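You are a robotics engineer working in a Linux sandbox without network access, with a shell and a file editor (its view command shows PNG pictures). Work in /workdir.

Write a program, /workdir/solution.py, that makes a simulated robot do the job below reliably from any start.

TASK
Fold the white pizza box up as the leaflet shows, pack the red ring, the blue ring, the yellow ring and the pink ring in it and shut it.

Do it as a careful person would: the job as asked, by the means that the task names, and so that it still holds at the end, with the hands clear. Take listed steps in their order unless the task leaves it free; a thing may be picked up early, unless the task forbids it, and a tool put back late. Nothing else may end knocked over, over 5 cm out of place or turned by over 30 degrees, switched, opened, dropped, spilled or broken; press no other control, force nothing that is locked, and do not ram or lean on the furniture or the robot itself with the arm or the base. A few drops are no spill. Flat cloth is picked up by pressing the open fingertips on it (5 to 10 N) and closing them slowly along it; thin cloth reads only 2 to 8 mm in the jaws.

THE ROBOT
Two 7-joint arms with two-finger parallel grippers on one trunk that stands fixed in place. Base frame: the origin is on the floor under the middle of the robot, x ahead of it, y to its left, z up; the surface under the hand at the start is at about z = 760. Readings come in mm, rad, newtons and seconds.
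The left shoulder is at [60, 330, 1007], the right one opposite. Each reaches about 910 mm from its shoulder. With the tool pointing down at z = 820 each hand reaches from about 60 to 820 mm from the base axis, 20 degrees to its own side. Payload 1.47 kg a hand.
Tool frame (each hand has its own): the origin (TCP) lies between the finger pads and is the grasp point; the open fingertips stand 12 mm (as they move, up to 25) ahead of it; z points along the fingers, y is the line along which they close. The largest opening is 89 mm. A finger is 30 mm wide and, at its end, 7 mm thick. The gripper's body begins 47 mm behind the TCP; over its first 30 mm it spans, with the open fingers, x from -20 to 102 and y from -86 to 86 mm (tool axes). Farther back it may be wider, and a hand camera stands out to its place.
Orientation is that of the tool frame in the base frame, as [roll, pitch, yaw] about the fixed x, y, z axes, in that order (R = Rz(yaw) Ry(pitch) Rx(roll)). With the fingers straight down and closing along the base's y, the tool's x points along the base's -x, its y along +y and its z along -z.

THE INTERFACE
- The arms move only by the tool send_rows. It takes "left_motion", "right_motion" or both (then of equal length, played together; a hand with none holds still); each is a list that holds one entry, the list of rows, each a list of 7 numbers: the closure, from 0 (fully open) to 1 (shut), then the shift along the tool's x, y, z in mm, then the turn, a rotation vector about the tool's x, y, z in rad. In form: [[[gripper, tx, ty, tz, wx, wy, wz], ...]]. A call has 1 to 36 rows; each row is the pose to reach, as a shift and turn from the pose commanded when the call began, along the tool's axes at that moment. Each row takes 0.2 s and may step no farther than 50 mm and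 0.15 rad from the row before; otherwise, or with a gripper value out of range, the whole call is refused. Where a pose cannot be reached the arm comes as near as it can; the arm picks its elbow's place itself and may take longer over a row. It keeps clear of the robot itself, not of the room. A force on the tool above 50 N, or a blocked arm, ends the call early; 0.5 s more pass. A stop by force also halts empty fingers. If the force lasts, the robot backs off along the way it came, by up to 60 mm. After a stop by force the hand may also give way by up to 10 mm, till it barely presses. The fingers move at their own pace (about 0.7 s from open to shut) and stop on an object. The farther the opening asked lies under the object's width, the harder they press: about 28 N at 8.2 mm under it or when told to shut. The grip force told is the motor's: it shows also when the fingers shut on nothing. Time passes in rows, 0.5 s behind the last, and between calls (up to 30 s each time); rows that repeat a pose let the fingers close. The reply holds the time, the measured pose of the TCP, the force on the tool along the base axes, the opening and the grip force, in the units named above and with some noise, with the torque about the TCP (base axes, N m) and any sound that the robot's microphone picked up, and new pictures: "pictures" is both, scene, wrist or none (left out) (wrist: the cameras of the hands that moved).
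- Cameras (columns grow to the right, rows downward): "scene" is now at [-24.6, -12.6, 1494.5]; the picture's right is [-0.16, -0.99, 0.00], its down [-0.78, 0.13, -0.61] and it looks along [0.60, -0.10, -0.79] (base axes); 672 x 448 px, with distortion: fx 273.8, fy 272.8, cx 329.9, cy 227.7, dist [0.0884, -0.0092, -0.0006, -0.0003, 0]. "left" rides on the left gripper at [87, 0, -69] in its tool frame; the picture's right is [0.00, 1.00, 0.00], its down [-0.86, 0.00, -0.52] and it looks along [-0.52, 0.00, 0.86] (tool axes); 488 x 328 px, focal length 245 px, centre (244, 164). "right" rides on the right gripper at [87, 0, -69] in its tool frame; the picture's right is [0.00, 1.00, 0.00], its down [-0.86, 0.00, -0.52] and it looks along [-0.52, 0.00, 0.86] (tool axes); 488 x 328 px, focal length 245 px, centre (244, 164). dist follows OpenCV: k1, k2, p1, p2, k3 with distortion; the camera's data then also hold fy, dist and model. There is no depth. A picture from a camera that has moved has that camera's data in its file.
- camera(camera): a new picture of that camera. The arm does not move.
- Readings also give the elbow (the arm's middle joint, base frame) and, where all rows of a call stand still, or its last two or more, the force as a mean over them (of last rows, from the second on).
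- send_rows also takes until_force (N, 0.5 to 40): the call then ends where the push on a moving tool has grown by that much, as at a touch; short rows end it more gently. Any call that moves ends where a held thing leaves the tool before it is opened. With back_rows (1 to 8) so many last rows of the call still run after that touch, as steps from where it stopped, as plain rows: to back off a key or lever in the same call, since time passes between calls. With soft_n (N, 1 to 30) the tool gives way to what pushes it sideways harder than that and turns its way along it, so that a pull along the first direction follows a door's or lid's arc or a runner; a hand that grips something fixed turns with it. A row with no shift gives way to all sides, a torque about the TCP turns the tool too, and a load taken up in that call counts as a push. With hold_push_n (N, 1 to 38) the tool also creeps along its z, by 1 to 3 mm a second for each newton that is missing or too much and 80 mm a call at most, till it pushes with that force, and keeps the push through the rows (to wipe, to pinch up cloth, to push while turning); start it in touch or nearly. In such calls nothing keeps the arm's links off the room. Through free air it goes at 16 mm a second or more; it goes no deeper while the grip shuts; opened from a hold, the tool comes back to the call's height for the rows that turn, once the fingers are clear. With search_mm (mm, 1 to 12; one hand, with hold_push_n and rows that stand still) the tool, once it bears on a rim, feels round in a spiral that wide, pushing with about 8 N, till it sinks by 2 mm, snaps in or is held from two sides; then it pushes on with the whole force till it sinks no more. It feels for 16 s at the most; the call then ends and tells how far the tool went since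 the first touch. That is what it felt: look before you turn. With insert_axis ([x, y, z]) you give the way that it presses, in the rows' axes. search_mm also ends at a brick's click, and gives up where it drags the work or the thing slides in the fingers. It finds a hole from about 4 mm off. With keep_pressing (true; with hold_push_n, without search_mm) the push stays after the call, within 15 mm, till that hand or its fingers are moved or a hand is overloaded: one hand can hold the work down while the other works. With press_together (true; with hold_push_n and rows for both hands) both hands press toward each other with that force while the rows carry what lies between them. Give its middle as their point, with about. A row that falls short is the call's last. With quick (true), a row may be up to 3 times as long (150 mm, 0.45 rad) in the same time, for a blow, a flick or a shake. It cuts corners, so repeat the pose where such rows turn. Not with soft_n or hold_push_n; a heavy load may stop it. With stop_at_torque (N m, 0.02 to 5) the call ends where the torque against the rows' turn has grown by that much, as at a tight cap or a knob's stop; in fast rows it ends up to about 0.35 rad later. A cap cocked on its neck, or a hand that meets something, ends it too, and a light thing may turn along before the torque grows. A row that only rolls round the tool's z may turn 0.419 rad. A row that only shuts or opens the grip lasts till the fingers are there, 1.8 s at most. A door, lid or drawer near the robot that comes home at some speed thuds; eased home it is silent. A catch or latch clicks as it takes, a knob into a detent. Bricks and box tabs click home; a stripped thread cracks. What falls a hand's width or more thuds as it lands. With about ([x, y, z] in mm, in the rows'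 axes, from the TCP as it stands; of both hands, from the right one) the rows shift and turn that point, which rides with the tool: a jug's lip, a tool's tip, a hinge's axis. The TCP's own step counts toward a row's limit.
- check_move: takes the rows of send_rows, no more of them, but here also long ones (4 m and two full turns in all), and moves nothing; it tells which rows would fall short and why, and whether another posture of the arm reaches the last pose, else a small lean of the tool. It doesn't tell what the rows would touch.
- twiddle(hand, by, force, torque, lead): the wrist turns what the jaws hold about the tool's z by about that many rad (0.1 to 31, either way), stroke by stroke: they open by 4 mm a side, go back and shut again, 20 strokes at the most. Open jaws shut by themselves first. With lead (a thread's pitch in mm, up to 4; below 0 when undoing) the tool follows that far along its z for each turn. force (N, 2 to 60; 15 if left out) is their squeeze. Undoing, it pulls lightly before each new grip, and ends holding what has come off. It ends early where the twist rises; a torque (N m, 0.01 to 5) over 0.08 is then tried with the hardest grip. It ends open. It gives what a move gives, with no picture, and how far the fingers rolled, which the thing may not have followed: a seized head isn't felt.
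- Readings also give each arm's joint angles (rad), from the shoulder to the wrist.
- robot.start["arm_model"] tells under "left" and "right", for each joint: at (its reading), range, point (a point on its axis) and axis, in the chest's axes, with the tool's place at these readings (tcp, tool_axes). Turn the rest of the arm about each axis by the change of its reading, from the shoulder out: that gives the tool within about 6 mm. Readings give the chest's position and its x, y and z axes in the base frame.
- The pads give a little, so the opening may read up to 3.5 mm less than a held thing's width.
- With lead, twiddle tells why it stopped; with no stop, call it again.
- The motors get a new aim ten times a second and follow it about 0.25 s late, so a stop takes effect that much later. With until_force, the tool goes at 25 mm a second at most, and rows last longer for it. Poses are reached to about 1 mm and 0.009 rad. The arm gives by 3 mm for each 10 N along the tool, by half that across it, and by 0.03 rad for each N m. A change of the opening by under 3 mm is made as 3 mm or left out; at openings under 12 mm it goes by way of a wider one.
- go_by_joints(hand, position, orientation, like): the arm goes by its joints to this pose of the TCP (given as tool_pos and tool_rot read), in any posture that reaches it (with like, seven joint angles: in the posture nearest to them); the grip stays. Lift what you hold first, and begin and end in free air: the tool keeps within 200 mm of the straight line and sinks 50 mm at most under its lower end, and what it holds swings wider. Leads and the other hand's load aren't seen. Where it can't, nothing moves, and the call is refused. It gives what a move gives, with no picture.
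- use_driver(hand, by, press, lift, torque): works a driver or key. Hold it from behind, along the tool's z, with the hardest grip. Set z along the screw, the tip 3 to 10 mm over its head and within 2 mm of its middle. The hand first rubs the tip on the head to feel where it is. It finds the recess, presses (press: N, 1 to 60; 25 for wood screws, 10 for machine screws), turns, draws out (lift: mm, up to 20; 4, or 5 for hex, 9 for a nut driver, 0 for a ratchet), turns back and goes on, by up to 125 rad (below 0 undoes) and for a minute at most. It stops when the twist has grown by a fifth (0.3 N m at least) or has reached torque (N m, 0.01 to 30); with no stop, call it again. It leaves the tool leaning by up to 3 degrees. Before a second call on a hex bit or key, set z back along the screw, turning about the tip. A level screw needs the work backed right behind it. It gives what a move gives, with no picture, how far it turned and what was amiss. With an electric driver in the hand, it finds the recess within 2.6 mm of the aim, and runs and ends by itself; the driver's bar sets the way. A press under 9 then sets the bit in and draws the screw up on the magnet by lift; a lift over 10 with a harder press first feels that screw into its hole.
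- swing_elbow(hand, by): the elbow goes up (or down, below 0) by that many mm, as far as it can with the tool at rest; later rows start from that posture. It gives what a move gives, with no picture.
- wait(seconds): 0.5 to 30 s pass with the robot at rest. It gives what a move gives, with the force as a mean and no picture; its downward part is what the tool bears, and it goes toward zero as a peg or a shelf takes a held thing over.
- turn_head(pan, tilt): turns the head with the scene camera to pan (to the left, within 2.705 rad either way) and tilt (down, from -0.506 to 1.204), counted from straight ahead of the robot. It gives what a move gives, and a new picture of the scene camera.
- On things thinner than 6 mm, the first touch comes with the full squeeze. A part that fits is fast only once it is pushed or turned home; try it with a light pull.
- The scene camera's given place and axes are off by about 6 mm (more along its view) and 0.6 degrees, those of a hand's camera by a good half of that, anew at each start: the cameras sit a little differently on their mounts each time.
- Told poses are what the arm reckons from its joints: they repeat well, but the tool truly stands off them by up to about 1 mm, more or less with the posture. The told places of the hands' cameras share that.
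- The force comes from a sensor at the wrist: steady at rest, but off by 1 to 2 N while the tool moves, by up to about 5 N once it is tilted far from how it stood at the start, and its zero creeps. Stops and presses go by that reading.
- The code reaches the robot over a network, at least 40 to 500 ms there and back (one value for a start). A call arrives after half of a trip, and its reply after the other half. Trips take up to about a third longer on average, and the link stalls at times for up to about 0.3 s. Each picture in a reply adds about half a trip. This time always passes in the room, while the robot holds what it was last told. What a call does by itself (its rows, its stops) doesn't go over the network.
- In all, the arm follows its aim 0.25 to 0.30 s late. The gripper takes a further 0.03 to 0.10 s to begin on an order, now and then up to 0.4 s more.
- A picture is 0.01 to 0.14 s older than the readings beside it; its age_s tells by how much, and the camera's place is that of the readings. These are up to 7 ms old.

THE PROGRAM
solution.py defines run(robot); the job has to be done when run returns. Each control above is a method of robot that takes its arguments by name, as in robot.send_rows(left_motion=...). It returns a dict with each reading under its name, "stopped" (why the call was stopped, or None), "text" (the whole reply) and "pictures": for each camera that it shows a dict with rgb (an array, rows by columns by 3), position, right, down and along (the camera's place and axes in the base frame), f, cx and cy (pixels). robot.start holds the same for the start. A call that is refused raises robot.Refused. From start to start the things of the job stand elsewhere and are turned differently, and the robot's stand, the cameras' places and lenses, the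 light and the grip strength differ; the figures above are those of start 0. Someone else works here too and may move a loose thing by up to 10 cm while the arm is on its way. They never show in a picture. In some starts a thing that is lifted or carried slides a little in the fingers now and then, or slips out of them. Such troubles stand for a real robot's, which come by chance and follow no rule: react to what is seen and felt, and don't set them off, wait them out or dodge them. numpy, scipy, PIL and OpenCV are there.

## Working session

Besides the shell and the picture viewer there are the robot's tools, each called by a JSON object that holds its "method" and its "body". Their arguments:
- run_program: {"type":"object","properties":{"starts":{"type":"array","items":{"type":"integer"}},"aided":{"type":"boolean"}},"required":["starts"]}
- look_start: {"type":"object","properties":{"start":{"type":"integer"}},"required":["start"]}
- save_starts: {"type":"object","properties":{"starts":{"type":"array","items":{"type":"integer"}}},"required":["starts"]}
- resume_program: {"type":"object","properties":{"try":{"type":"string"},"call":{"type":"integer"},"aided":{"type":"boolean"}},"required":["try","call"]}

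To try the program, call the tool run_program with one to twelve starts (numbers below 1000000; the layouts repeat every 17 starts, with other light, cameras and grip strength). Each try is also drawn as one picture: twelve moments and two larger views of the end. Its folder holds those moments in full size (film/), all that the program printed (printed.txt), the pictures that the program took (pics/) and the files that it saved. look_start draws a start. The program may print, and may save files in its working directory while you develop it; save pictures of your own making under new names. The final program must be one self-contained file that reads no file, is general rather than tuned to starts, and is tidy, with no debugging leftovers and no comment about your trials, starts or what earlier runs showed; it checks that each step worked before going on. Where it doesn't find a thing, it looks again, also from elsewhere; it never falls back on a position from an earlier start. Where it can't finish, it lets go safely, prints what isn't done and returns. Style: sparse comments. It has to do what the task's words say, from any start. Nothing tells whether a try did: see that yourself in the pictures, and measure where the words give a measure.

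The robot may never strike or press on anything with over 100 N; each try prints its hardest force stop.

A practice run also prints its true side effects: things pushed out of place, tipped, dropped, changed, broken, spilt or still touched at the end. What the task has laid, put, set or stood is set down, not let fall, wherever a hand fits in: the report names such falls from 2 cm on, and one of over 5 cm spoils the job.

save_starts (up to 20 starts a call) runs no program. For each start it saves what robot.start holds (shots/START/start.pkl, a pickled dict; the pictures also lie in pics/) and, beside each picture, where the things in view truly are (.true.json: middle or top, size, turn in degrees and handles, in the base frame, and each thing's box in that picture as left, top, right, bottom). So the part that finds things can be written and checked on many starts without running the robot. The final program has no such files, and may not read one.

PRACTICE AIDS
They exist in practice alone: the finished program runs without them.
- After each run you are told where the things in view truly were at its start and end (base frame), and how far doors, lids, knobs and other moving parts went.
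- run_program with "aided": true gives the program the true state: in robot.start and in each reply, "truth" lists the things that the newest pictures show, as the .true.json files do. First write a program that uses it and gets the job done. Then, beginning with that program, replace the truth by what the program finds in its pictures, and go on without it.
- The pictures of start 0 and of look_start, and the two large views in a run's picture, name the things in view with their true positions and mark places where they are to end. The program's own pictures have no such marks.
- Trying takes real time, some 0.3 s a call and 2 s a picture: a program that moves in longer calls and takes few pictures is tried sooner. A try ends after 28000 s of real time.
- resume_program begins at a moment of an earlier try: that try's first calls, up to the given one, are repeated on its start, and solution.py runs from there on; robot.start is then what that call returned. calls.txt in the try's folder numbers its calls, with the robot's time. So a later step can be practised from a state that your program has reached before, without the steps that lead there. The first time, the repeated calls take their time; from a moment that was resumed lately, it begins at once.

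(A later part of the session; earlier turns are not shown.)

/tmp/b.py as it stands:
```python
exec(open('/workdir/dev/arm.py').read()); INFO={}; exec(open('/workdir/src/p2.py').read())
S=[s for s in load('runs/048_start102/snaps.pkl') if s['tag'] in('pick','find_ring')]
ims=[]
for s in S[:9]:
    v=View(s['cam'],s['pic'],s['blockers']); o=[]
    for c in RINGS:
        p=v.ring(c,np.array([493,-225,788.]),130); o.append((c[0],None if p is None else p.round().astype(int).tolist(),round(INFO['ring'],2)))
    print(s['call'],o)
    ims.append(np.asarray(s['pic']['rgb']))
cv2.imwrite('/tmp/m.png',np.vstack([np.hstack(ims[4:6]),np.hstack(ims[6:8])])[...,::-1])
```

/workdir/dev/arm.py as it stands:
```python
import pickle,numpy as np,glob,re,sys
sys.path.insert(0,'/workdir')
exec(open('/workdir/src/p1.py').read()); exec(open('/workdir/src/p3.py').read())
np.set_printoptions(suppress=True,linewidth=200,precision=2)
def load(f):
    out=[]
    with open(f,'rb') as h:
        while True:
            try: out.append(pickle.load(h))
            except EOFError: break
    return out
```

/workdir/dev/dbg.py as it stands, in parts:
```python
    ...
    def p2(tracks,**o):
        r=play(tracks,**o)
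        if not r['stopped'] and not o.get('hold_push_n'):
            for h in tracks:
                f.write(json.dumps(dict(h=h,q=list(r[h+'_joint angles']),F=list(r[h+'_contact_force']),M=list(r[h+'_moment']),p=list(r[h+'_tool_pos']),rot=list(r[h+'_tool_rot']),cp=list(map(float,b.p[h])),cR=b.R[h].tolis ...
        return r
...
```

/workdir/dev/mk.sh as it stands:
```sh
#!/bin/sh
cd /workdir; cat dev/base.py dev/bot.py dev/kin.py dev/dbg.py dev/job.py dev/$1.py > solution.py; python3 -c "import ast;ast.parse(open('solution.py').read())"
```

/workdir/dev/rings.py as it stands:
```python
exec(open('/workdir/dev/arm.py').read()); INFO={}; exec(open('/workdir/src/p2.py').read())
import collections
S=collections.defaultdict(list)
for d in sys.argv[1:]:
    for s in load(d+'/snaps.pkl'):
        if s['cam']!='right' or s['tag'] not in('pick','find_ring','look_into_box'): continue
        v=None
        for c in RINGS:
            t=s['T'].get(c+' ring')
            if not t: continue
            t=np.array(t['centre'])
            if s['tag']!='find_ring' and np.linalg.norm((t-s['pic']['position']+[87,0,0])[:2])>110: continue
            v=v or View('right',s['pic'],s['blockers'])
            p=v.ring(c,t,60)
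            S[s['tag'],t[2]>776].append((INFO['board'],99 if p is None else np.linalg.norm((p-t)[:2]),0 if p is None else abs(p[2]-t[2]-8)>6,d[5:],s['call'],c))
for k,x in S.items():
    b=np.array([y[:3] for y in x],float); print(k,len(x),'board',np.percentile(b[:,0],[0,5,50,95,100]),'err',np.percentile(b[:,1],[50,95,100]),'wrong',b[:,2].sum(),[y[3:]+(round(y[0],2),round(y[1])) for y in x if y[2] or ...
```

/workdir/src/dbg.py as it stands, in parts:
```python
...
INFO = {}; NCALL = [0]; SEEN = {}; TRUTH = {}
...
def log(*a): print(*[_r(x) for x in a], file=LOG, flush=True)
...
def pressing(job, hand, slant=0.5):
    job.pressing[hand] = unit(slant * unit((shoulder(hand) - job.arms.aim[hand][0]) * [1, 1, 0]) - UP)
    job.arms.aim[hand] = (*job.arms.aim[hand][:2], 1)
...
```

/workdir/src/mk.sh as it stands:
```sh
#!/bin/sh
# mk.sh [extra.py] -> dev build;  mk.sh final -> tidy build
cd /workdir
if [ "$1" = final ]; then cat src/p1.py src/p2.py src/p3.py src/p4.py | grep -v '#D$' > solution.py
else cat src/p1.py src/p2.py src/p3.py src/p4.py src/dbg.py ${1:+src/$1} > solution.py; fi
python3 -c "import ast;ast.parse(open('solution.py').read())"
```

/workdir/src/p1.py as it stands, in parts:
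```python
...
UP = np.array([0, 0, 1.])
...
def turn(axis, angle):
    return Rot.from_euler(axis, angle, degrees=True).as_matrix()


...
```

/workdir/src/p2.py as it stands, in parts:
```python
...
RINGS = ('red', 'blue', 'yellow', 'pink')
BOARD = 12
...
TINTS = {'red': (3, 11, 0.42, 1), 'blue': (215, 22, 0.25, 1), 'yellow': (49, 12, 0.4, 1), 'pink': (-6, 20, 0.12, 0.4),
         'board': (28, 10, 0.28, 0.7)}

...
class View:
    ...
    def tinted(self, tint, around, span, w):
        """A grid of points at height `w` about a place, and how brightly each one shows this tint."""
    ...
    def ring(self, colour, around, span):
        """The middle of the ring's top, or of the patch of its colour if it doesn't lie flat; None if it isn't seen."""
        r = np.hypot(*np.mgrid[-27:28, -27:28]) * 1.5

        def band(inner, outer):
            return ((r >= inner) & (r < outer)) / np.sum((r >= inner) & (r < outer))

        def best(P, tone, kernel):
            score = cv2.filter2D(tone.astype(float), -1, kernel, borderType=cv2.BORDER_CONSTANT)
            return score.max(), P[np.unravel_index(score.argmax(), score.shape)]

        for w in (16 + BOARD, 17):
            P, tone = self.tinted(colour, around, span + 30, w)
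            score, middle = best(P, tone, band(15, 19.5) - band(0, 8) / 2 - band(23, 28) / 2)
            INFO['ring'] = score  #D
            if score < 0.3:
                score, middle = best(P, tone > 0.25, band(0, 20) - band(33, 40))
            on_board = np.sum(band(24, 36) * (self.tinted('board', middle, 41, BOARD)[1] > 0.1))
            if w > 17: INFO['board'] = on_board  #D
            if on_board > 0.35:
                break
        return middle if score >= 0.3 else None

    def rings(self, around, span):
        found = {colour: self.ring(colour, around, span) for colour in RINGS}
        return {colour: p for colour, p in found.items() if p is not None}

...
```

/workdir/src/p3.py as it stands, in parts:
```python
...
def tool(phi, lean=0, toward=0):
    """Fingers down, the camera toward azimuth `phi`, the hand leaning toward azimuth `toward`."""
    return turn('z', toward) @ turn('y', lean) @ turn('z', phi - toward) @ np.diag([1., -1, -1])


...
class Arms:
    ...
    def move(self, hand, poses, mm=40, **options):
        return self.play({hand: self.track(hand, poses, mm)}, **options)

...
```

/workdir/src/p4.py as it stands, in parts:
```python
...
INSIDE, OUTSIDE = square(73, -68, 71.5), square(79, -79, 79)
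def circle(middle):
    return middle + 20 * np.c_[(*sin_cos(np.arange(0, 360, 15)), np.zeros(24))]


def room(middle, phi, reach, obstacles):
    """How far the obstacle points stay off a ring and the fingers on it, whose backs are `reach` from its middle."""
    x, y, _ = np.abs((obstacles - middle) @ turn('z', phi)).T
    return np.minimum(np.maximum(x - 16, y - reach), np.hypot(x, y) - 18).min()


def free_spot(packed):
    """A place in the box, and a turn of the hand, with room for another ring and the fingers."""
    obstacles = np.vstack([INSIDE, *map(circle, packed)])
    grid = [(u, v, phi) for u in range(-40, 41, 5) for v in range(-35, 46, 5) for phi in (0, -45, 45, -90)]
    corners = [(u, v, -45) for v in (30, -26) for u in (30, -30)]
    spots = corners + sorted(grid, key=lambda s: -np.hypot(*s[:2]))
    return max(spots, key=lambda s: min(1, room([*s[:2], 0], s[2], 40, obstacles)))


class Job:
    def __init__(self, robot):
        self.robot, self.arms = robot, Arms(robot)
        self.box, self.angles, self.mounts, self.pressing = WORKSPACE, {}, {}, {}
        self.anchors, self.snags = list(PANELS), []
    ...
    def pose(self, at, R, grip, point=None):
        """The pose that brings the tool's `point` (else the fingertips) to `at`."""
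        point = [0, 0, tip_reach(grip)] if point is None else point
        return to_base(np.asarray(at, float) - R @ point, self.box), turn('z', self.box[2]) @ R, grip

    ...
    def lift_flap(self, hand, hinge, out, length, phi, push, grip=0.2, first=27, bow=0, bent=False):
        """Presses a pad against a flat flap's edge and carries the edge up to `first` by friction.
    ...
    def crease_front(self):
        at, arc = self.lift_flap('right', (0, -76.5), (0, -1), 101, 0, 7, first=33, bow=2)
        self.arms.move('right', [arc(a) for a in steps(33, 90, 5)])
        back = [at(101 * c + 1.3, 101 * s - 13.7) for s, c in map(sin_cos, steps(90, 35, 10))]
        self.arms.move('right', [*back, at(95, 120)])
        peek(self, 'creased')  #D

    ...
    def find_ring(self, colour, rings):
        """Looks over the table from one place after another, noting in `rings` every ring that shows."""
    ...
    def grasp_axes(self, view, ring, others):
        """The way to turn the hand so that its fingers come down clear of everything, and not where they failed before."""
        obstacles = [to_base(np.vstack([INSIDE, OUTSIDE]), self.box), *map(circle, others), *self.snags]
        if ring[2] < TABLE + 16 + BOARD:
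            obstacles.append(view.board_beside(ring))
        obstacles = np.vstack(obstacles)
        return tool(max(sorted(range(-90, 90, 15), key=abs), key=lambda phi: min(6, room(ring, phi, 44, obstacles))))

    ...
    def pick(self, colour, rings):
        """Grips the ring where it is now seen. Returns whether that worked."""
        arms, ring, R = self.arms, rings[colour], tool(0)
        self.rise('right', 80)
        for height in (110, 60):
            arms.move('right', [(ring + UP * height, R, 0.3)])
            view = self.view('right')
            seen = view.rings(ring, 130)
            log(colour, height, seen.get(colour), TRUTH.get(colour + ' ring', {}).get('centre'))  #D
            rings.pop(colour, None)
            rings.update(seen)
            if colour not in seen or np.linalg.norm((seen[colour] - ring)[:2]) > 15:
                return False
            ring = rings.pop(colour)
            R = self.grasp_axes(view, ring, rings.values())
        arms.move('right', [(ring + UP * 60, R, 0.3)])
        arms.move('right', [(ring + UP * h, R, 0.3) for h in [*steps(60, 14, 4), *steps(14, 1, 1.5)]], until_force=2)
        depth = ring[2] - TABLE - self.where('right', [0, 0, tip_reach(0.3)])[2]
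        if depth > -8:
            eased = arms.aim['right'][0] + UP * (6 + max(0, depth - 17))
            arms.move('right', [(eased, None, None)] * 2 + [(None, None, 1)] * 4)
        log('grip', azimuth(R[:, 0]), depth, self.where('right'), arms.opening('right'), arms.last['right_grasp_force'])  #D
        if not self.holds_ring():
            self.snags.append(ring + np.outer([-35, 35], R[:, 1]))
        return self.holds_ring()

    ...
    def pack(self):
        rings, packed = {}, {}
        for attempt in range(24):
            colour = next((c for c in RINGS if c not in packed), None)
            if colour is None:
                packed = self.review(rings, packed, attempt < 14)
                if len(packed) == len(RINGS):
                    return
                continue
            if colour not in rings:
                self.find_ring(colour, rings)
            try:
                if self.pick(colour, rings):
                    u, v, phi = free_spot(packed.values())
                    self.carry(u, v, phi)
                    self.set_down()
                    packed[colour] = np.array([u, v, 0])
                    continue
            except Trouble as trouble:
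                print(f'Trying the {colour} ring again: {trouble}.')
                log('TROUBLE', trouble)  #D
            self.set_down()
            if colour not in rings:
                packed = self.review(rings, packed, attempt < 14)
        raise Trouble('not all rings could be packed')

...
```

```bash
cd /workdir; python3 - <<'E'
s=open('src/p2.py').read()
s=s.replace("""         'board': (28, 10, 0.28, 0.7)}""","""         'board': (28, 10, 0.28, 0.7), 'bare': (0, 181, -1, 0.2)}""")
old=s[s.index("            on_board = np.sum("):s.index("        return middle if score >= 0.3")]
s=s.replace(old,"""            board, bare = (np.sum(band(24, 36) * (self.tinted(tint, middle, 41, BOARD)[1] > least))
                           for tint, least in (('board', 0.1), ('bare', 0.4)))
            if w > 17: INFO['board'] = board / max(board + bare, 1e-6)  #D
            if board > 0.8 * bare:
                break
""")
open('src/p2.py','w').write(s)
s=open('src/p4.py').read()
s=s.replace("""        for height in (110, 60):
            arms.move('right', [(ring + UP * height, R, 0.3)])
            view = self.view('right')
            seen = view.rings(ring, 130)
""","""        for height, sought in ((110, RINGS), (60, [colour])):
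            arms.move('right', [(ring + UP * height, R, 0.3)])
            view = self.view('right')
            seen = view.rings(ring, 130, sought)
""")
s=s.replace("""        rings, packed = {}, {}
        for attempt in range(24):
            colour = next((c for c in RINGS if c not in packed), None)
""","""        rings, packed, tries = {}, {}, dict.fromkeys(RINGS, 0)
        for attempt in range(24):
            # A ring that is hemmed in waits until its neighbours are gone.
            colour = min((c for c in RINGS if c not in packed), key=lambda c: tries[c] // 4, default=None)
""")
s=s.replace("""            if colour not in rings:
                self.find_ring(colour, rings)
            try:""","""            tries[colour] += 1
            if colour not in rings:
                self.find_ring(colour, rings)
            try:""")
s=s.replace("""                    packed[colour] = np.array([u, v, 0])
""","""                    packed[colour], self.snags = np.array([u, v, 0]), []
""")
open('src/p4.py','w').write(s)
s=open('src/p2.py').read()
s=s.replace("""    def rings(self, around, span):
        found = {colour: self.ring(colour, around, span) for colour in RINGS}""","""    def rings(self, around, span, colours=RINGS):
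        found = {colour: self.ring(colour, around, span) for colour in colours}""")
open('src/p2.py','w').write(s)
E
python3 /tmp/b.py | sed 's/np.float64//g' | tail -4; python3 dev/rings.py runs/042_* runs/043_* runs/044_* runs/045_* | sed 's/np.float64//g' | cut -c1-330
cat > /tmp/d.py <<'E'
exec(open('/workdir/dev/arm.py').read()); INFO={}; exec(open('/workdir/src/p2.py').read()); exec(open('/workdir/src/p4.py').read().split('class Job')[0])
for ring in ([492.9,-224.1,788],[494.9,-226.6,788]):
  ob=np.vstack([circle(np.array(p,float)) for p in ([537,-247,788],[423,-211,788],[498,-172,788])])
  print({phi:round(float(room(np.array(ring),phi,44,ob)),1) for phi in range(-90,90,15)})
E
python3 /tmp/d.py
```

```text
201 [('r', [495, -226, 788], (0.78)), ('b', [538, -248, 788], (0.85)), ('y', [426, -214, 788], (0.5)), ('p', [498, -175, 788], (1.11))]
213 [('r', [494, -223, 788], (0.61)), ('b', [537, -246, 788], (0.69)), ('y', None, (0.0)), ('p', [498, -170, 788], (0.84))]
216 [('r', [494, -224, 788], (0.92)), ('b', [537, -247, 788], (0.95)), ('y', [423, -211, 788], (1.03)), ('p', [498, -172, 788], (1.27))]
218 [('r', [495, -226, 788], (0.8)), ('b', [538, -248, 788], (0.82)), ('y', [426, -214, 788], (0.53)), ('p', [500, -175, 788], (1.21))]
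('find_ring', np.True_) 93 board [0.   0.49 1.   1.   1.  ] err [ 3. 99. 99.] wrong 0.0 [('042_start24', 181, 'red', (1.0), 99), ('042_start26', 184, 'red', (0.38), 99), ('042_start26', 189, 'red', (0.0), 99), ('042_start26', 189, 'blue', (0.26), 99), ('042_start26', 189, 'yellow', (0.0), 99), ('042_start26', 189, 'pink', (0.0),
('pick', np.True_) 268 board [0. 0. 1. 1. 1.] err [ 2.12 12.   99.  ] wrong 19.0 [('042_start19', 227, 'pink', (0.0), 99), ('042_start26', 199, 'yellow', (1.0), 99), ('042_start26', 211, 'pink', (1.0), 99), ('042_start30', 191, 'blue', (1.0), 99), ('042_start30', 229, 'pink', (1.0), 99), ('043_start29', 51, 'blue', (0.0), 99)]
('look_into_box', np.False_) 105 board [0.   0.   0.   0.04 0.1 ] err [ 3. 99. 99.] wrong 0.0 [('042_start1', 260, 'red', (0.0), 99), ('042_start1', 260, 'blue', (0.0), 99), ('042_start1', 260, 'yellow', (0.0), 99), ('042_start1', 260, 'pink', (0.0), 99), ('042_start19', 273, 'blue', (0.02), 99), ('042_start19', 273, 'yellow', (
('find_ring', np.False_) 19 board [0. 0. 0. 0. 0.] err [ 3. 99. 99.] wrong 0.0 [('042_start19', 222, 'red', (0.0), 99), ('042_start26', 247, 'red', (0.0), 15), ('043_start29', 80, 'red', (0.0), 99), ('043_start29', 96, 'red', (0.0), 99), ('043_start29', 112, 'red', (0.0), 99), ('043_start29', 141, 'red', (0.0), 99)]
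('pick', np.False_) 72 board [0.   0.   0.   0.01 0.06] err [2.12 4.74 5.41] wrong 0.0 []
('look_into_box', np.True_) 13 board [0.   0.   0.   0.01 0.02] err [ 4.5  42.45 99.  ] wrong 12.0 [('044_start29', 120, 'pink', (0.0), 4), ('044_start29', 131, 'pink', (0.0), 3), ('044_start29', 142, 'pink', (0.0), 3), ('044_start29', 153, 'pink', (0.0), 4), ('044_start29', 164, 'pink', (0.0), 4), ('044_start29', 175, 'pink', (
{-90: -9.9, -75: -2.5, -60: 5.9, -45: -2.8, -30: -8.5, -15: -11.7, 0: -11.2, 15: -9.1, 30: -7.3, 45: -11.0, 60: -13.8, 75: -12.8}
{-90: -11.9, -75: -5.4, -60: 2.7, -45: 0.4, -30: -5.5, -15: -9.8, 0: -9.4, 15: -8.9, 30: -9.1, 45: -13.9, 60: -14.2, 75: -14.8}
```

```bash
cd /workdir; python3 - <<'E'
s=open('src/p4.py').read()
old=s[s.index("def room("):s.index("class Job")]
new='''def room(middle, phi, reach, obstacles):
    """How far the obstacle points stay off the fingers on a ring, whose backs are `reach` from its middle."""
    x, y, _ = np.abs((obstacles - middle) @ turn('z', phi)).T
    return np.max([x - 16, y - reach, 19 - y], 0).min()


def free_spot(packed):
    """A place in the box, and a turn of the hand, with room for another ring and the fingers."""
    def leeway(spot):
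        middle = np.array([*spot[:2], 0])
        return min(1, room(middle, spot[2], 40, obstacles), np.hypot(*(obstacles - middle).T[:2]).min() - 18)

    obstacles = np.vstack([INSIDE, *map(circle, packed)])
    grid = [(u, v, phi) for u in range(-40, 41, 5) for v in range(-35, 46, 5) for phi in (0, -45, 45, -90)]
    corners = [(u, v, -45) for v in (30, -26) for u in (30, -30)]
    return max(corners + sorted(grid, key=lambda s: -np.hypot(*s[:2])), key=leeway)


'''
open('/tmp/oldroom.py','w').write(old.replace('def room','def room0').replace('room([','room0([').replace('def free_spot','def free_spot0'))
s=s.replace(old,new)
s=s.replace("sorted(range(-90, 90, 15), key=abs), key=lambda phi: min(6, room(","sorted(range(-90, 90, 5), key=abs), key=lambda phi: min(8, room(")
open('src/p4.py','w').write(s)
E
cat > /tmp/d.py <<'E'
exec(open('/workdir/dev/arm.py').read()); INFO={}; exec(open('/workdir/src/p2.py').read()); exec(open('/workdir/src/p4.py').read().split('class Job')[0]); exec(open('/tmp/oldroom.py').read())
P=[]
for i in range(4):
    s=free_spot(P); print(s,free_spot0(P)); P.append(np.array([*s[:2],0.]))
rng=np.random.default_rng(0); same=0
for i in range(40):
    Q=[p+[*rng.normal(0,3,2),0] for p in P[:rng.integers(1,4)]]; same+=free_spot(Q)==free_spot0(Q)
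print(same)
ob=np.vstack([circle(np.array(p,float)) for p in ([537,-247,788],[423,-211,788],[498,-172,788])])
for ring in ([492.9,-224.1,788],[494.9,-226.6,788]): print(max(sorted(range(-90,90,5),key=abs),key=lambda phi:min(8,room(np.array(ring),phi,44,ob))))
E
python3 /tmp/d.py; python3 dev/rings.py runs/042_* | sed 's/np.float64//g' | cut -c1-110; src/mk.sh; cp src/*.py bak/
```

```text
(30, 30, -45) (30, 30, -45)
(-30, 30, -45) (-30, 30, -45)
(30, -26, -45) (30, -26, -45)
(-30, -26, -45) (-30, -26, -45)
40
-60
-55
('find_ring', np.True_) 62 board [0.   0.26 1.   1.   1.  ] err [ 3.35 99.   99.  ] wrong 0.0 [('042_start24',
('pick', np.True_) 195 board [0.   0.89 1.   1.   1.  ] err [ 2.12  6.24 99.  ] wrong 0.0 [('042_start19', 227
('look_into_box', np.False_) 73 board [0.   0.   0.   0.05 0.1 ] err [75. 99. 99.] wrong 0.0 [('042_start1', 2
('find_ring', np.False_) 6 board [0. 0. 0. 0. 0.] err [ 3.   78.02 99.  ] wrong 0.0 [('042_start19', 222, 'red
('pick', np.False_) 2 board [0. 0. 0. 0. 0.] err [0. 0. 0.] wrong 0.0 []
```

```bash
cd /workdir; cat > src/x5.py <<'E'

def resume(job, todo):
    job.box = np.array([496.7, 101.0, -3.8]); pressing(job, 'left')
    return todo[3:4]
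E
src/mk.sh x5.py
```

```text
(no output)
```

{"method": "resume_program", "body": {"try": "048_start104", "call": 73}}

```text
start 104: the program ran to its end; ended at 252 s after 36 calls; force stops 0; side effects: none; picture: runs/050_start104/film.png
truly, at the start (base frame, mm): white pizza box middle [496.0, 101.0, 761.0], turned -4.0 degrees; red ring middle [596.0, -243.0, 780.0], turned 81.0 degrees; white pizza box inside top [496.0, 103.0, 763.0], turned -4.0 degrees; blue ring middle [610.0, -159.0, 780.0], turned 81.0 degrees; yellow ring middle [512.0, -229.0, 780.0], turned 81.0 degrees; pink ring middle [526.0, -145.0, 780.0], turned 81.0 degrees; white pizza box left side middle [395.0, 108.0, 761.0], turned to 0.0 degrees (shut 90.0, open 0.0); white pizza box left back ear middle [402.0, 208.0, 761.0], turned to 0.0 degrees (shut 90.0, open 0.0); white pizza box back wall middle [502.0, 202.0, 761.0], turned to -0.0 degrees (shut 90.0, open 0.0); napkin ring board middle [561.0, -194.0, 766.0], turned 81.0 degrees; white pizza box left lid wing middle [419.0, 306.0, 761.0], turned to 0.0 degrees (shut 90.0, open 0.0); white pizza box left front ear middle [389.0, 5.0, 761.0], turned to -0.0 degrees (shut 90.0, open 0.0); white pizza box front wall middle [489.0, 0.0, 761.0], turned to -0.0 degrees (shut 90.0, open 0.0); white pizza box lid middle [509.0, 297.0, 761.0], turned to -0.0 degrees (shut 90.0, open 0.0); white pizza box right side middle [596.0, 94.0, 761.0], turned to 0.0 degrees (shut 90.0, open 0.0); white pizza box right back ear middle [602.0, 194.0, 761.0], turned to 0.0 degrees (shut 90.0, open 0.0)
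truly, at the end (base frame, mm): white pizza box middle [497.0, 101.0, 761.0], turned -4.0 degrees; red ring middle [596.0, -243.0, 780.0], turned 81.0 degrees; white pizza box inside top [497.0, 103.0, 763.0], turned -4.0 degrees; blue ring middle [610.0, -159.0, 780.0], turned 81.0 degrees; yellow ring middle [512.0, -229.0, 780.0], turned 81.0 degrees; pink ring middle [526.0, -145.0, 780.0], turned 81.0 degrees; white pizza box wall top middle [491.0, 28.0, 810.0], turned to 81.3 degrees (shut 90.0, open 0.0); white pizza box right front ear middle [539.0, 25.0, 786.0], turned to 89.6 degrees (shut 90.0, open 0.0); white pizza box front wall middle [491.0, 25.0, 786.0], turned to 89.5 degrees (shut 90.0, open 0.0); white pizza box inner wall middle [492.0, 32.0, 787.0], turned to 97.7 degrees (shut 90.0, open 0.0); white pizza box left front ear middle [444.0, 31.0, 786.0], turned to 89.6 degrees (shut 90.0, open 0.0); white pizza box right side middle [573.0, 96.0, 786.0], turned to 88.8 degrees (shut 90.0, open 0.0); white pizza box left side middle [420.0, 107.0, 786.0], turned to 88.8 degrees (shut 90.0, open 0.0); white pizza box lid flap middle [516.0, 388.0, 762.0], turned to 0.0 degrees (shut 90.0, open 0.0); white pizza box lid middle [510.0, 297.0, 761.0], turned to -0.0 degrees (shut 90.0, open 0.0); white pizza box right back ear middle [552.0, 173.0, 786.0], turned to 85.9 degrees (shut 90.0, open 0.0)
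truly, parts that move: white pizza box left side turns from 90 (shut) to 0 (open) degrees: 0 at the start, 0 to 90.6 on the way, 88.8 at the end; white pizza box left back ear turns from 90 (shut) to 0 (open) degrees: 0 at the start, 0 to 85.2 on the way, 85.1 at the end; white pizza box back wall turns from 90 (shut) to 0 (open) degrees: -0 at the start, -0 to 0.4 on the way, 0 at the end; white pizza box left lid wing turns from 90 (shut) to 0 (open) degrees: 0 at the start, 0 to 0 on the way, 0 at the end; white pizza box left front ear turns from 90 (shut) to 0 (open) degrees: -0 at the start, -0 to 92.6 on the way, 89.6 at the end; white pizza box front wall turns from 90 (shut) to 0 (open) degrees: -0 at the start, -0 to 90.7 on the way, 89.5 at the end; white pizza box lid turns from 90 (shut) to 0 (open) degrees: -0 at the start, -0 to -0 on the way, -0 at the end; white pizza box right side turns from 90 (shut) to 0 (open) degrees: 0 at the start, 0 to 91.4 on the way, 88.8 at the end
```

```bash
cd /workdir; cut -c1-110 runs/050_start104/log.txt; src/mk.sh
```

```text
== lock the front wall 174.3 0
in 0.3 [0.8, -176.3, -0.1] [-0.7, -4.1, 3.1]
up 6.2 1.7 [0.7, -175.9, 9.3] [-0.0, -7.3, 0.3]
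up 6.2 1.7 [0.1, -157.1, 50.2] [-0.1, -5.2, 1.7]
in 0.3 [-0.0, -175.1, -0.3] [-1.1, -6.1, 4.5]
up 6.2 1.7 [0.2, -157.8, 35.0] [-2.1, -7.0, 3.8]
ridge [30.3, -70.9, 39.1] [-2.9, 0.8, 14.2] 24.8 4.9 
rock [29.8, -66.7, 12.0] [-1.1, -1.1, 5.5] 21.1 23.7 
rock [29.9, -72.1, 12.5] [-3.4, -5.1, 5.2] 9.2 27.9 
rock [30.2, -72.3, 10.3] [-4.6, -2.6, 8.4] 9.2 27.8 
rock [30.5, -72.3, 7.8] [-3.3, -2.2, 7.3] 9.2 27.6 
rock [30.7, -72.0, 5.1] [-3.3, -2.5, 8.1] 9.2 28.0 
   note 24 ['heard: click, click']
rock [28.6, -72.6, 9.7] [-5.4, -0.5, 3.2] 9.2 28.0 
ASTRAY left [-8.7, 2.9, -19.3] [-0.8, 0.0, 0.0]
```

```bash
cd /workdir; cat > src/x5.py <<'E'

def resume(job, todo):
    pressing(job, 'left')
    job.box = np.array([496.7, 99.7, -3.8])
    job.lift_flap('right', (0, -76.5), (0, -1), 101, 0, 7, first=33, bow=2)
    job.arms.move('right', [job.pose([0, -190, 40], tool(0), 0.2), job.pose([0, -190, 90], tool(0), 0.2)], 6)
    log('second')
    job.box = np.array([496.7, 97.0, -3.8])
    job.crease_front()
    return []
E
src/mk.sh x5.py
```

```text
(no output)
```

{"method": "resume_program", "body": {"try": "048_start104", "call": 73}}

```text
start 104: the program ran to its end; ended at 276 s after 49 calls; force stops 0; side effects: none; picture: runs/051_start104/film.png
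truly, at the start (base frame, mm): white pizza box middle [496.0, 101.0, 761.0], turned -4.0 degrees; red ring middle [596.0, -243.0, 780.0], turned 81.0 degrees; white pizza box inside top [496.0, 103.0, 763.0], turned -4.0 degrees; blue ring middle [610.0, -159.0, 780.0], turned 81.0 degrees; yellow ring middle [512.0, -229.0, 780.0], turned 81.0 degrees; pink ring middle [526.0, -145.0, 780.0], turned 81.0 degrees; white pizza box left side middle [395.0, 108.0, 761.0], turned to 0.0 degrees (shut 90.0, open 0.0); white pizza box left back ear middle [402.0, 208.0, 761.0], turned to 0.0 degrees (shut 90.0, open 0.0); white pizza box back wall middle [502.0, 202.0, 761.0], turned to -0.0 degrees (shut 90.0, open 0.0); napkin ring board middle [561.0, -194.0, 766.0], turned 81.0 degrees; white pizza box left lid wing middle [419.0, 306.0, 761.0], turned to 0.0 degrees (shut 90.0, open 0.0); white pizza box left front ear middle [389.0, 5.0, 761.0], turned to -0.0 degrees (shut 90.0, open 0.0); white pizza box front wall middle [489.0, 0.0, 761.0], turned to -0.0 degrees (shut 90.0, open 0.0); white pizza box lid middle [509.0, 297.0, 761.0], turned to -0.0 degrees (shut 90.0, open 0.0); white pizza box right side middle [596.0, 94.0, 761.0], turned to 0.0 degrees (shut 90.0, open 0.0); white pizza box right back ear middle [602.0, 194.0, 761.0], turned to 0.0 degrees (shut 90.0, open 0.0)
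truly, at the end (base frame, mm): white pizza box middle [495.0, 102.0, 761.0], turned -4.0 degrees; red ring middle [599.0, -246.0, 780.0], turned 82.0 degrees; white pizza box inside top [495.0, 104.0, 763.0], turned -4.0 degrees; blue ring middle [610.0, -162.0, 780.0], turned 82.0 degrees; yellow ring middle [515.0, -235.0, 780.0], turned 82.0 degrees; pink ring middle [526.0, -151.0, 780.0], turned 82.0 degrees; white pizza box right back ear middle [553.0, 174.0, 789.0], turned to 85.9 degrees (shut 90.0, open 0.0); white pizza box left back ear middle [448.0, 181.0, 788.0], turned to 85.1 degrees (shut 90.0, open 0.0); white pizza box back wall middle [501.0, 203.0, 762.0], turned to 0.2 degrees (shut 90.0, open 0.0); white pizza box right side middle [575.0, 97.0, 785.0], turned to 82.3 degrees (shut 90.0, open 0.0); white pizza box left side middle [417.0, 107.0, 786.0], turned to 85.1 degrees (shut 90.0, open 0.0); white pizza box lid middle [508.0, 298.0, 762.0], turned to -0.2 degrees (shut 90.0, open 0.0); white pizza box inner wall middle [486.0, -35.0, 811.0], turned to 1.4 degrees (shut 90.0, open 0.0); white pizza box right front ear middle [541.0, 25.0, 789.0], turned to 87.9 degrees (shut 90.0, open 0.0); white pizza box left front ear middle [441.0, 30.0, 788.0], turned to 85.5 degrees (shut 90.0, open 0.0); white pizza box right lid wing middle [598.0, 295.0, 762.0], turned to -0.0 degrees (shut 90.0, open 0.0)
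truly, parts that move: white pizza box left side turns from 90 (shut) to 0 (open) degrees: 0 at the start, 0 to 85.6 on the way, 85.1 at the end; white pizza box left back ear turns from 90 (shut) to 0 (open) degrees: 0 at the start, 0 to 85.2 on the way, 85.1 at the end; white pizza box back wall turns from 90 (shut) to 0 (open) degrees: -0 at the start, -0 to 0.2 on the way, 0.2 at the end; white pizza box left lid wing turns from 90 (shut) to 0 (open) degrees: 0 at the start, 0 to 0 on the way, 0 at the end; white pizza box left front ear turns from 90 (shut) to 0 (open) degrees: -0 at the start, -0 to 87.4 on the way, 85.5 at the end; white pizza box front wall turns from 90 (shut) to 0 (open) degrees: -0 at the start, -0 to 74.9 on the way, 34.4 at the end; white pizza box lid turns from 90 (shut) to 0 (open) degrees: -0 at the start, -0.2 to -0 on the way, -0.2 at the end; white pizza box right side turns from 90 (shut) to 0 (open) degrees: 0 at the start, 0 to 82.3 on the way, 82.3 at the end
```

```bash
cd /workdir; cut -c1-110 runs/051_start104/log.txt; src/mk.sh
```

```text
nudge 3 1.4
nudge 6 1.7
in 0.1 [0.8, -175.3, -0.0] [-0.1, -3.4, 2.5]
up 6.6 2.0 [0.8, -174.2, 9.0] [0.1, -6.6, 0.3]
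up 6.6 2.0 [0.5, -156.1, 50.4] [-1.1, -5.2, 1.2]
in 0.1 [0.7, -173.8, -0.2] [-1.6, -6.1, 4.7]
up 6.6 2.0 [0.7, -157.0, 36.1] [-2.6, -7.4, 3.3]
second
in 0.2 [0.4, -173.4, 0.1] [-0.8, -1.3, 2.5]
up 8.0 2.0 [0.3, -167.9, 10.4] [0.9, -2.2, -0.5]
up 8.0 2.0 [0.4, -151.3, 50.7] [1.0, -1.6, -0.5]
in 0.2 [1.1, -169.6, -0.2] [-0.6, -2.4, 4.1]
up 10.8 1.7 [1.0, -167.4, 9.7] [0.6, -3.2, 0.0]
up 10.8 1.7 [0.6, -149.0, 50.4] [-0.8, -1.8, -0.6]
in 0.2 [0.2, -168.7, -0.2] [-0.8, -5.6, 4.7]
up 11.7 1.1 [0.1, -165.9, 10.7] [-0.3, -4.3, 0.9]
up 11.7 1.1 [0.8, -148.6, 50.9] [1.3, -2.1, -0.5]
in 0.2 [0.5, -168.2, 0.1] [-0.6, -5.4, 3.3]
up 11.7 1.1 [0.6, -149.5, 36.5] [0.2, -4.6, 1.6]
ASTRAY left [-8.4, 2.6, -19.8] [-0.7, -0.1, 0.2]
```

```bash
cd /workdir; src/mk.sh final; cp src/*.py bak/; cp solution.py bak/final_052.py
wc -l solution.py; grep -n "log(\|INFO\|peek\|TRUTH\|#D\|open(" solution.py; awk 'length>130' solution.py | wc -l
python3 - <<'E'
import ast,builtins
t=ast.parse(open('/workdir/solution.py').read())
defs={n.name for n in ast.walk(t) if isinstance(n,(ast.FunctionDef,ast.ClassDef))}
stores={n.id for n in ast.walk(t) if isinstance(n,ast.Name) and isinstance(n.ctx,ast.Store)}|{a.arg for a in ast.walk(t) if isinstance(a,ast.arg)}|{(a.asname or a.name) for n in ast.walk(t) if isinstance(n,(ast.Import,ast.ImportFrom)) for a in n.names}|{n.name for n in ast.walk(t) if isinstance(n,ast.ExceptHandler)}
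loads={n.id for n in ast.walk(t) if isinstance(n,ast.Name) and isinstance(n.ctx,ast.Load)}; attrs={n.attr for n in ast.walk(t) if isinstance(n,ast.Attribute)}
print('undefined',loads-defs-stores-set(dir(builtins))); print('unused',(defs|stores)-loads-attrs)
E
```

```text
1080 solution.py
0
undefined set()
unused {None, '_', 'run', '__init__'}
```

{"method": "run_program", "body": {"starts": [112,113,114,115,116,117,118,119,120,121,127,128]}}

```text
start 112: the program ran to its end; ended at 599 s after 261 calls; force stops 0; side effects: none; picture: runs/052_start112/film.png
truly, at the start (base frame, mm): white pizza box middle [590.0, 56.0, 761.0], turned 0.0 degrees; red ring middle [427.0, -281.0, 780.0], turned -54.0 degrees; white pizza box inside top [590.0, 58.0, 763.0], turned 0.0 degrees; blue ring middle [477.0, -350.0, 780.0], turned -54.0 degrees; yellow ring middle [496.0, -231.0, 780.0], turned -54.0 degrees; pink ring middle [546.0, -300.0, 780.0], turned -54.0 degrees; napkin ring board middle [486.0, -290.0, 766.0], turned -54.0 degrees; white pizza box left side middle [489.0, 56.0, 761.0], turned to 0.0 degrees (shut 90.0, open 0.0); white pizza box left front ear middle [489.0, -46.0, 761.0], turned to -0.0 degrees (shut 90.0, open 0.0); white pizza box left back ear middle [490.0, 157.0, 761.0], turned to 0.0 degrees (shut 90.0, open 0.0); white pizza box front wall middle [590.0, -44.0, 761.0], turned to -0.0 degrees (shut 90.0, open 0.0); white pizza box wall top middle [590.0, -72.0, 761.0], turned to -0.0 degrees (shut 90.0, open 0.0); white pizza box inner wall middle [590.0, -99.0, 761.0], turned to -0.0 degrees (shut 90.0, open 0.0); white pizza box back wall middle [590.0, 157.0, 761.0], turned to -0.0 degrees (shut 90.0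, open 0.0); drying box plug middle [820.0, -548.0, 920.0], turned -180.0 degrees; white pizza box right side middle [691.0, 56.0, 761.0], turned to 0.0 degrees (shut 90.0, open 0.0)
truly, at the end (base frame, mm): white pizza box middle [517.0, 58.0, 761.0], turned 0.0 degrees; white pizza box inside top [517.0, 59.0, 763.0], turned 0.0 degrees; white pizza box lid middle [517.0, 65.0, 806.0], turned to 95.1 degrees (shut 90.0, open 0.0); white pizza box left lid wing middle [444.0, 63.0, 788.0], turned to 89.6 degrees (shut 90.0, open 0.0); white pizza box left side middle [440.0, 58.0, 786.0], turned to 89.7 degrees (shut 90.0, open 0.0); white pizza box wall top middle [516.0, -16.0, 809.0], turned to 91.5 degrees (shut 90.0, open 0.0); white pizza box left back ear middle [467.0, 131.0, 786.0], turned to 89.5 degrees (shut 90.0, open 0.0); white pizza box inner wall middle [516.0, -12.0, 786.0], turned to 87.6 degrees (shut 90.0, open 0.0); white pizza box lid flap middle [516.0, -8.0, 783.0], turned to 84.5 degrees (shut 90.0, open 0.0); white pizza box front wall middle [516.0, -19.0, 786.0], turned to 89.4 degrees (shut 90.0, open 0.0); white pizza box back wall middle [517.0, 135.0, 786.0], turned to 87.5 degrees (shut 90.0, open 0.0); white pizza box right lid wing middle [587.0, 62.0, 788.0], turned to 93.7 degrees (shut 90.0, open 0.0); white pizza box right back ear middle [566.0, 131.0, 786.0], turned to 89.5 degrees (shut 90.0, open 0.0); white pizza box right side middle [593.0, 57.0, 786.0], turned to 89.7 degrees (shut 90.0, open 0.0); mixing cup middle [832.0, 408.0, 795.0], turned -90.0 degrees; napkin ring board middle [486.0, -290.0, 766.0], turned -54.0 degrees
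truly, parts that move: white pizza box left side turns from 90 (shut) to 0 (open) degrees: 0 at the start, 0 to 144.9 on the way, 89.7 at the end; white pizza box left front ear turns from 90 (shut) to 0 (open) degrees: -0 at the start, -24.5 to 151.2 on the way, 89.6 at the end; white pizza box left back ear turns from 90 (shut) to 0 (open) degrees: 0 at the start, -24.4 to 150.6 on the way, 89.5 at the end; white pizza box front wall turns from 90 (shut) to 0 (open) degrees: -0 at the start, -0 to 91.3 on the way, 89.4 at the end; white pizza box wall top turns from 90 (shut) to 0 (open) degrees: -0 at the start, -0 to 97.9 on the way, 91.5 at the end; white pizza box inner wall turns from 90 (shut) to 0 (open) degrees: -0 at the start, -0 to 106.4 on the way, 87.6 at the end; white pizza box back wall turns from 90 (shut) to 0 (open) degrees: -0 at the start, -0.2 to 90.5 on the way, 87.5 at the end; white pizza box right side turns from 90 (shut) to 0 (open) degrees: 0 at the start, -0.1 to 142.5 on the way, 89.7 at the end

start 113: the program ran to its end; ended at 692 s after 279 calls; force stops 0; side effects: none; picture: runs/052_start113/film.png
truly, at the start (base frame, mm): white pizza box middle [600.0, 30.0, 761.0], turned -5.0 degrees; red ring middle [638.0, -305.0, 780.0], turned 125.0 degrees; white pizza box inside top [600.0, 31.0, 763.0], turned -5.0 degrees; blue ring middle [589.0, -236.0, 780.0], turned 125.0 degrees; yellow ring middle [568.0, -354.0, 780.0], turned 125.0 degrees; pink ring middle [520.0, -284.0, 780.0], turned 125.0 degrees; white pizza box left side middle [499.0, 38.0, 761.0], turned to 0.0 degrees (shut 90.0, open 0.0); white pizza box left front ear middle [491.0, -64.0, 761.0], turned to -0.0 degrees (shut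 90.0, open 0.0); white pizza box left back ear middle [508.0, 138.0, 761.0], turned to 0.0 degrees (shut 90.0, open 0.0); napkin ring board middle [579.0, -295.0, 766.0], turned 125.0 degrees; white pizza box front wall middle [591.0, -71.0, 761.0], turned to -0.0 degrees (shut 90.0, open 0.0); white pizza box back wall middle [608.0, 130.0, 761.0], turned to -0.0 degrees (shut 90.0, open 0.0); white pizza box wall top middle [589.0, -98.0, 761.0], turned to -0.0 degrees (shut 90.0, open 0.0); white pizza box left lid wing middle [526.0, 236.0, 761.0], turned to 0.0 degrees (shut 90.0, open 0.0); white pizza box inner wall middle [587.0, -125.0, 761.0], turned to -0.0 degrees (shut 90.0, open 0.0); white pizza box lid middle [616.0, 225.0, 761.0], turned to -0.0 degrees (shut 90.0, open 0.0)
truly, at the end (base frame, mm): white pizza box middle [526.0, 36.0, 761.0], turned -5.0 degrees; white pizza box inside top [526.0, 38.0, 763.0], turned -5.0 degrees; white pizza box lid middle [527.0, 43.0, 806.0], turned to 95.1 degrees (shut 90.0, open 0.0); white pizza box left lid wing middle [454.0, 48.0, 788.0], turned to 88.7 degrees (shut 90.0, open 0.0); white pizza box left side middle [450.0, 44.0, 786.0], turned to 89.7 degrees (shut 90.0, open 0.0); white pizza box wall top middle [519.0, -37.0, 809.0], turned to 91.3 degrees (shut 90.0, open 0.0); white pizza box left back ear middle [483.0, 114.0, 786.0], turned to 89.5 degrees (shut 90.0, open 0.0); white pizza box inner wall middle [519.0, -33.0, 786.0], turned to 87.8 degrees (shut 90.0, open 0.0); white pizza box lid flap middle [520.0, -28.0, 783.0], turned to 84.5 degrees (shut 90.0, open 0.0); white pizza box front wall middle [519.0, -40.0, 786.0], turned to 89.4 degrees (shut 90.0, open 0.0); white pizza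 box back wall middle [533.0, 114.0, 786.0], turned to 87.5 degrees (shut 90.0, open 0.0); white pizza box right lid wing middle [597.0, 35.0, 788.0], turned to 92.6 degrees (shut 90.0, open 0.0); white pizza box right back ear middle [582.0, 105.0, 786.0], turned to 89.4 degrees (shut 90.0, open 0.0); white pizza box right side middle [602.0, 29.0, 786.0], turned to 89.7 degrees (shut 90.0, open 0.0); mixing cup middle [832.0, 408.0, 795.0], turned -90.0 degrees; paint cup middle [820.0, 500.0, 790.0], turned -90.0 degrees
truly, parts that move: white pizza box left side turns from 90 (shut) to 0 (open) degrees: 0 at the start, 0 to 144 on the way, 89.7 at the end; white pizza box left front ear turns from 90 (shut) to 0 (open) degrees: -0 at the start, -22 to 150.4 on the way, 89.6 at the end; white pizza box left back ear turns from 90 (shut) to 0 (open) degrees: 0 at the start, -22 to 152.5 on the way, 89.5 at the end; white pizza box front wall turns from 90 (shut) to 0 (open) degrees: -0 at the start, -0 to 91.5 on the way, 89.4 at the end; white pizza box back wall turns from 90 (shut) to 0 (open) degrees: -0 at the start, -0.3 to 90.5 on the way, 87.5 at the end; white pizza box wall top turns from 90 (shut) to 0 (open) degrees: -0 at the start, -0 to 98.1 on the way, 91.3 at the end; white pizza box left lid wing turns from 90 (shut) to 0 (open) degrees: 0 at the start, 0 to 150 on the way, 88.7 at the end; white pizza box inner wall turns from 90 (shut) to 0 (open) degrees: -0 at the start, -0 to 105.5 on the way, 87.8 at the end

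start 114: the program ran to its end; ended at 603 s after 279 calls; force stops 0; side effects: none; picture: runs/052_start114/film.png
truly, at the start (base frame, mm): white pizza box middle [598.0, 96.0, 761.0], turned 3.0 degrees; red ring middle [528.0, -298.0, 780.0], turned 99.0 degrees; white pizza box inside top [598.0, 98.0, 763.0], turned 3.0 degrees; blue ring middle [516.0, -214.0, 780.0], turned 99.0 degrees; yellow ring middle [444.0, -311.0, 780.0], turned 99.0 degrees; pink ring middle [432.0, -227.0, 780.0], turned 99.0 degrees; napkin ring board middle [480.0, -263.0, 766.0], turned 99.0 degrees; white pizza box left side middle [497.0, 91.0, 761.0], turned to 0.0 degrees (shut 90.0, open 0.0); white pizza box left back ear middle [492.0, 191.0, 761.0], turned to 0.0 degrees (shut 90.0, open 0.0); white pizza box left front ear middle [503.0, -11.0, 761.0], turned to -0.0 degrees (shut 90.0, open 0.0); white pizza box left lid wing middle [497.0, 290.0, 761.0], turned to 0.0 degrees (shut 90.0, open 0.0); white pizza box back wall middle [592.0, 197.0, 761.0], turned to -0.0 degrees (shut 90.0, open 0.0); white pizza box front wall middle [603.0, -4.0, 761.0], turned to -0.0 degrees (shut 90.0, open 0.0); white pizza box wall top middle [605.0, -32.0, 761.0], turned to -0.0 degrees (shut 90.0, open 0.0); white pizza box inner wall middle [606.0, -59.0, 761.0], turned to -0.0 degrees (shut 90.0, open 0.0); drying box plug middle [820.0, -498.0, 920.0], turned -180.0 degrees
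truly, at the end (base frame, mm): white pizza box middle [525.0, 96.0, 761.0], turned 2.0 degrees; white pizza box inside top [525.0, 97.0, 763.0], turned 2.0 degrees; white pizza box lid middle [525.0, 103.0, 806.0], turned to 94.9 degrees (shut 90.0, open 0.0); white pizza box left lid wing middle [453.0, 98.0, 788.0], turned to 89.4 degrees (shut 90.0, open 0.0); white pizza box left side middle [449.0, 93.0, 786.0], turned to 89.7 degrees (shut 90.0, open 0.0); white pizza box wall top middle [528.0, 22.0, 810.0], turned to 90.1 degrees (shut 90.0, open 0.0); white pizza box left back ear middle [473.0, 167.0, 786.0], turned to 89.5 degrees (shut 90.0, open 0.0); white pizza box inner wall middle [528.0, 26.0, 786.0], turned to 89.1 degrees (shut 90.0, open 0.0); white pizza box lid flap middle [528.0, 30.0, 784.0], turned to 84.7 degrees (shut 90.0, open 0.0); white pizza box front wall middle [528.0, 19.0, 786.0], turned to 89.4 degrees (shut 90.0, open 0.0); white pizza box back wall middle [522.0, 173.0, 786.0], turned to 87.5 degrees (shut 90.0, open 0.0); white pizza box right lid wing middle [596.0, 103.0, 788.0], turned to 93.9 degrees (shut 90.0, open 0.0); white pizza box right back ear middle [572.0, 171.0, 786.0], turned to 89.5 degrees (shut 90.0, open 0.0); white pizza box right side middle [602.0, 99.0, 786.0], turned to 89.7 degrees (shut 90.0, open 0.0); mixing cup middle [832.0, 458.0, 795.0], turned -90.0 degrees; napkin ring board middle [480.0, -263.0, 766.0], turned 99.0 degrees
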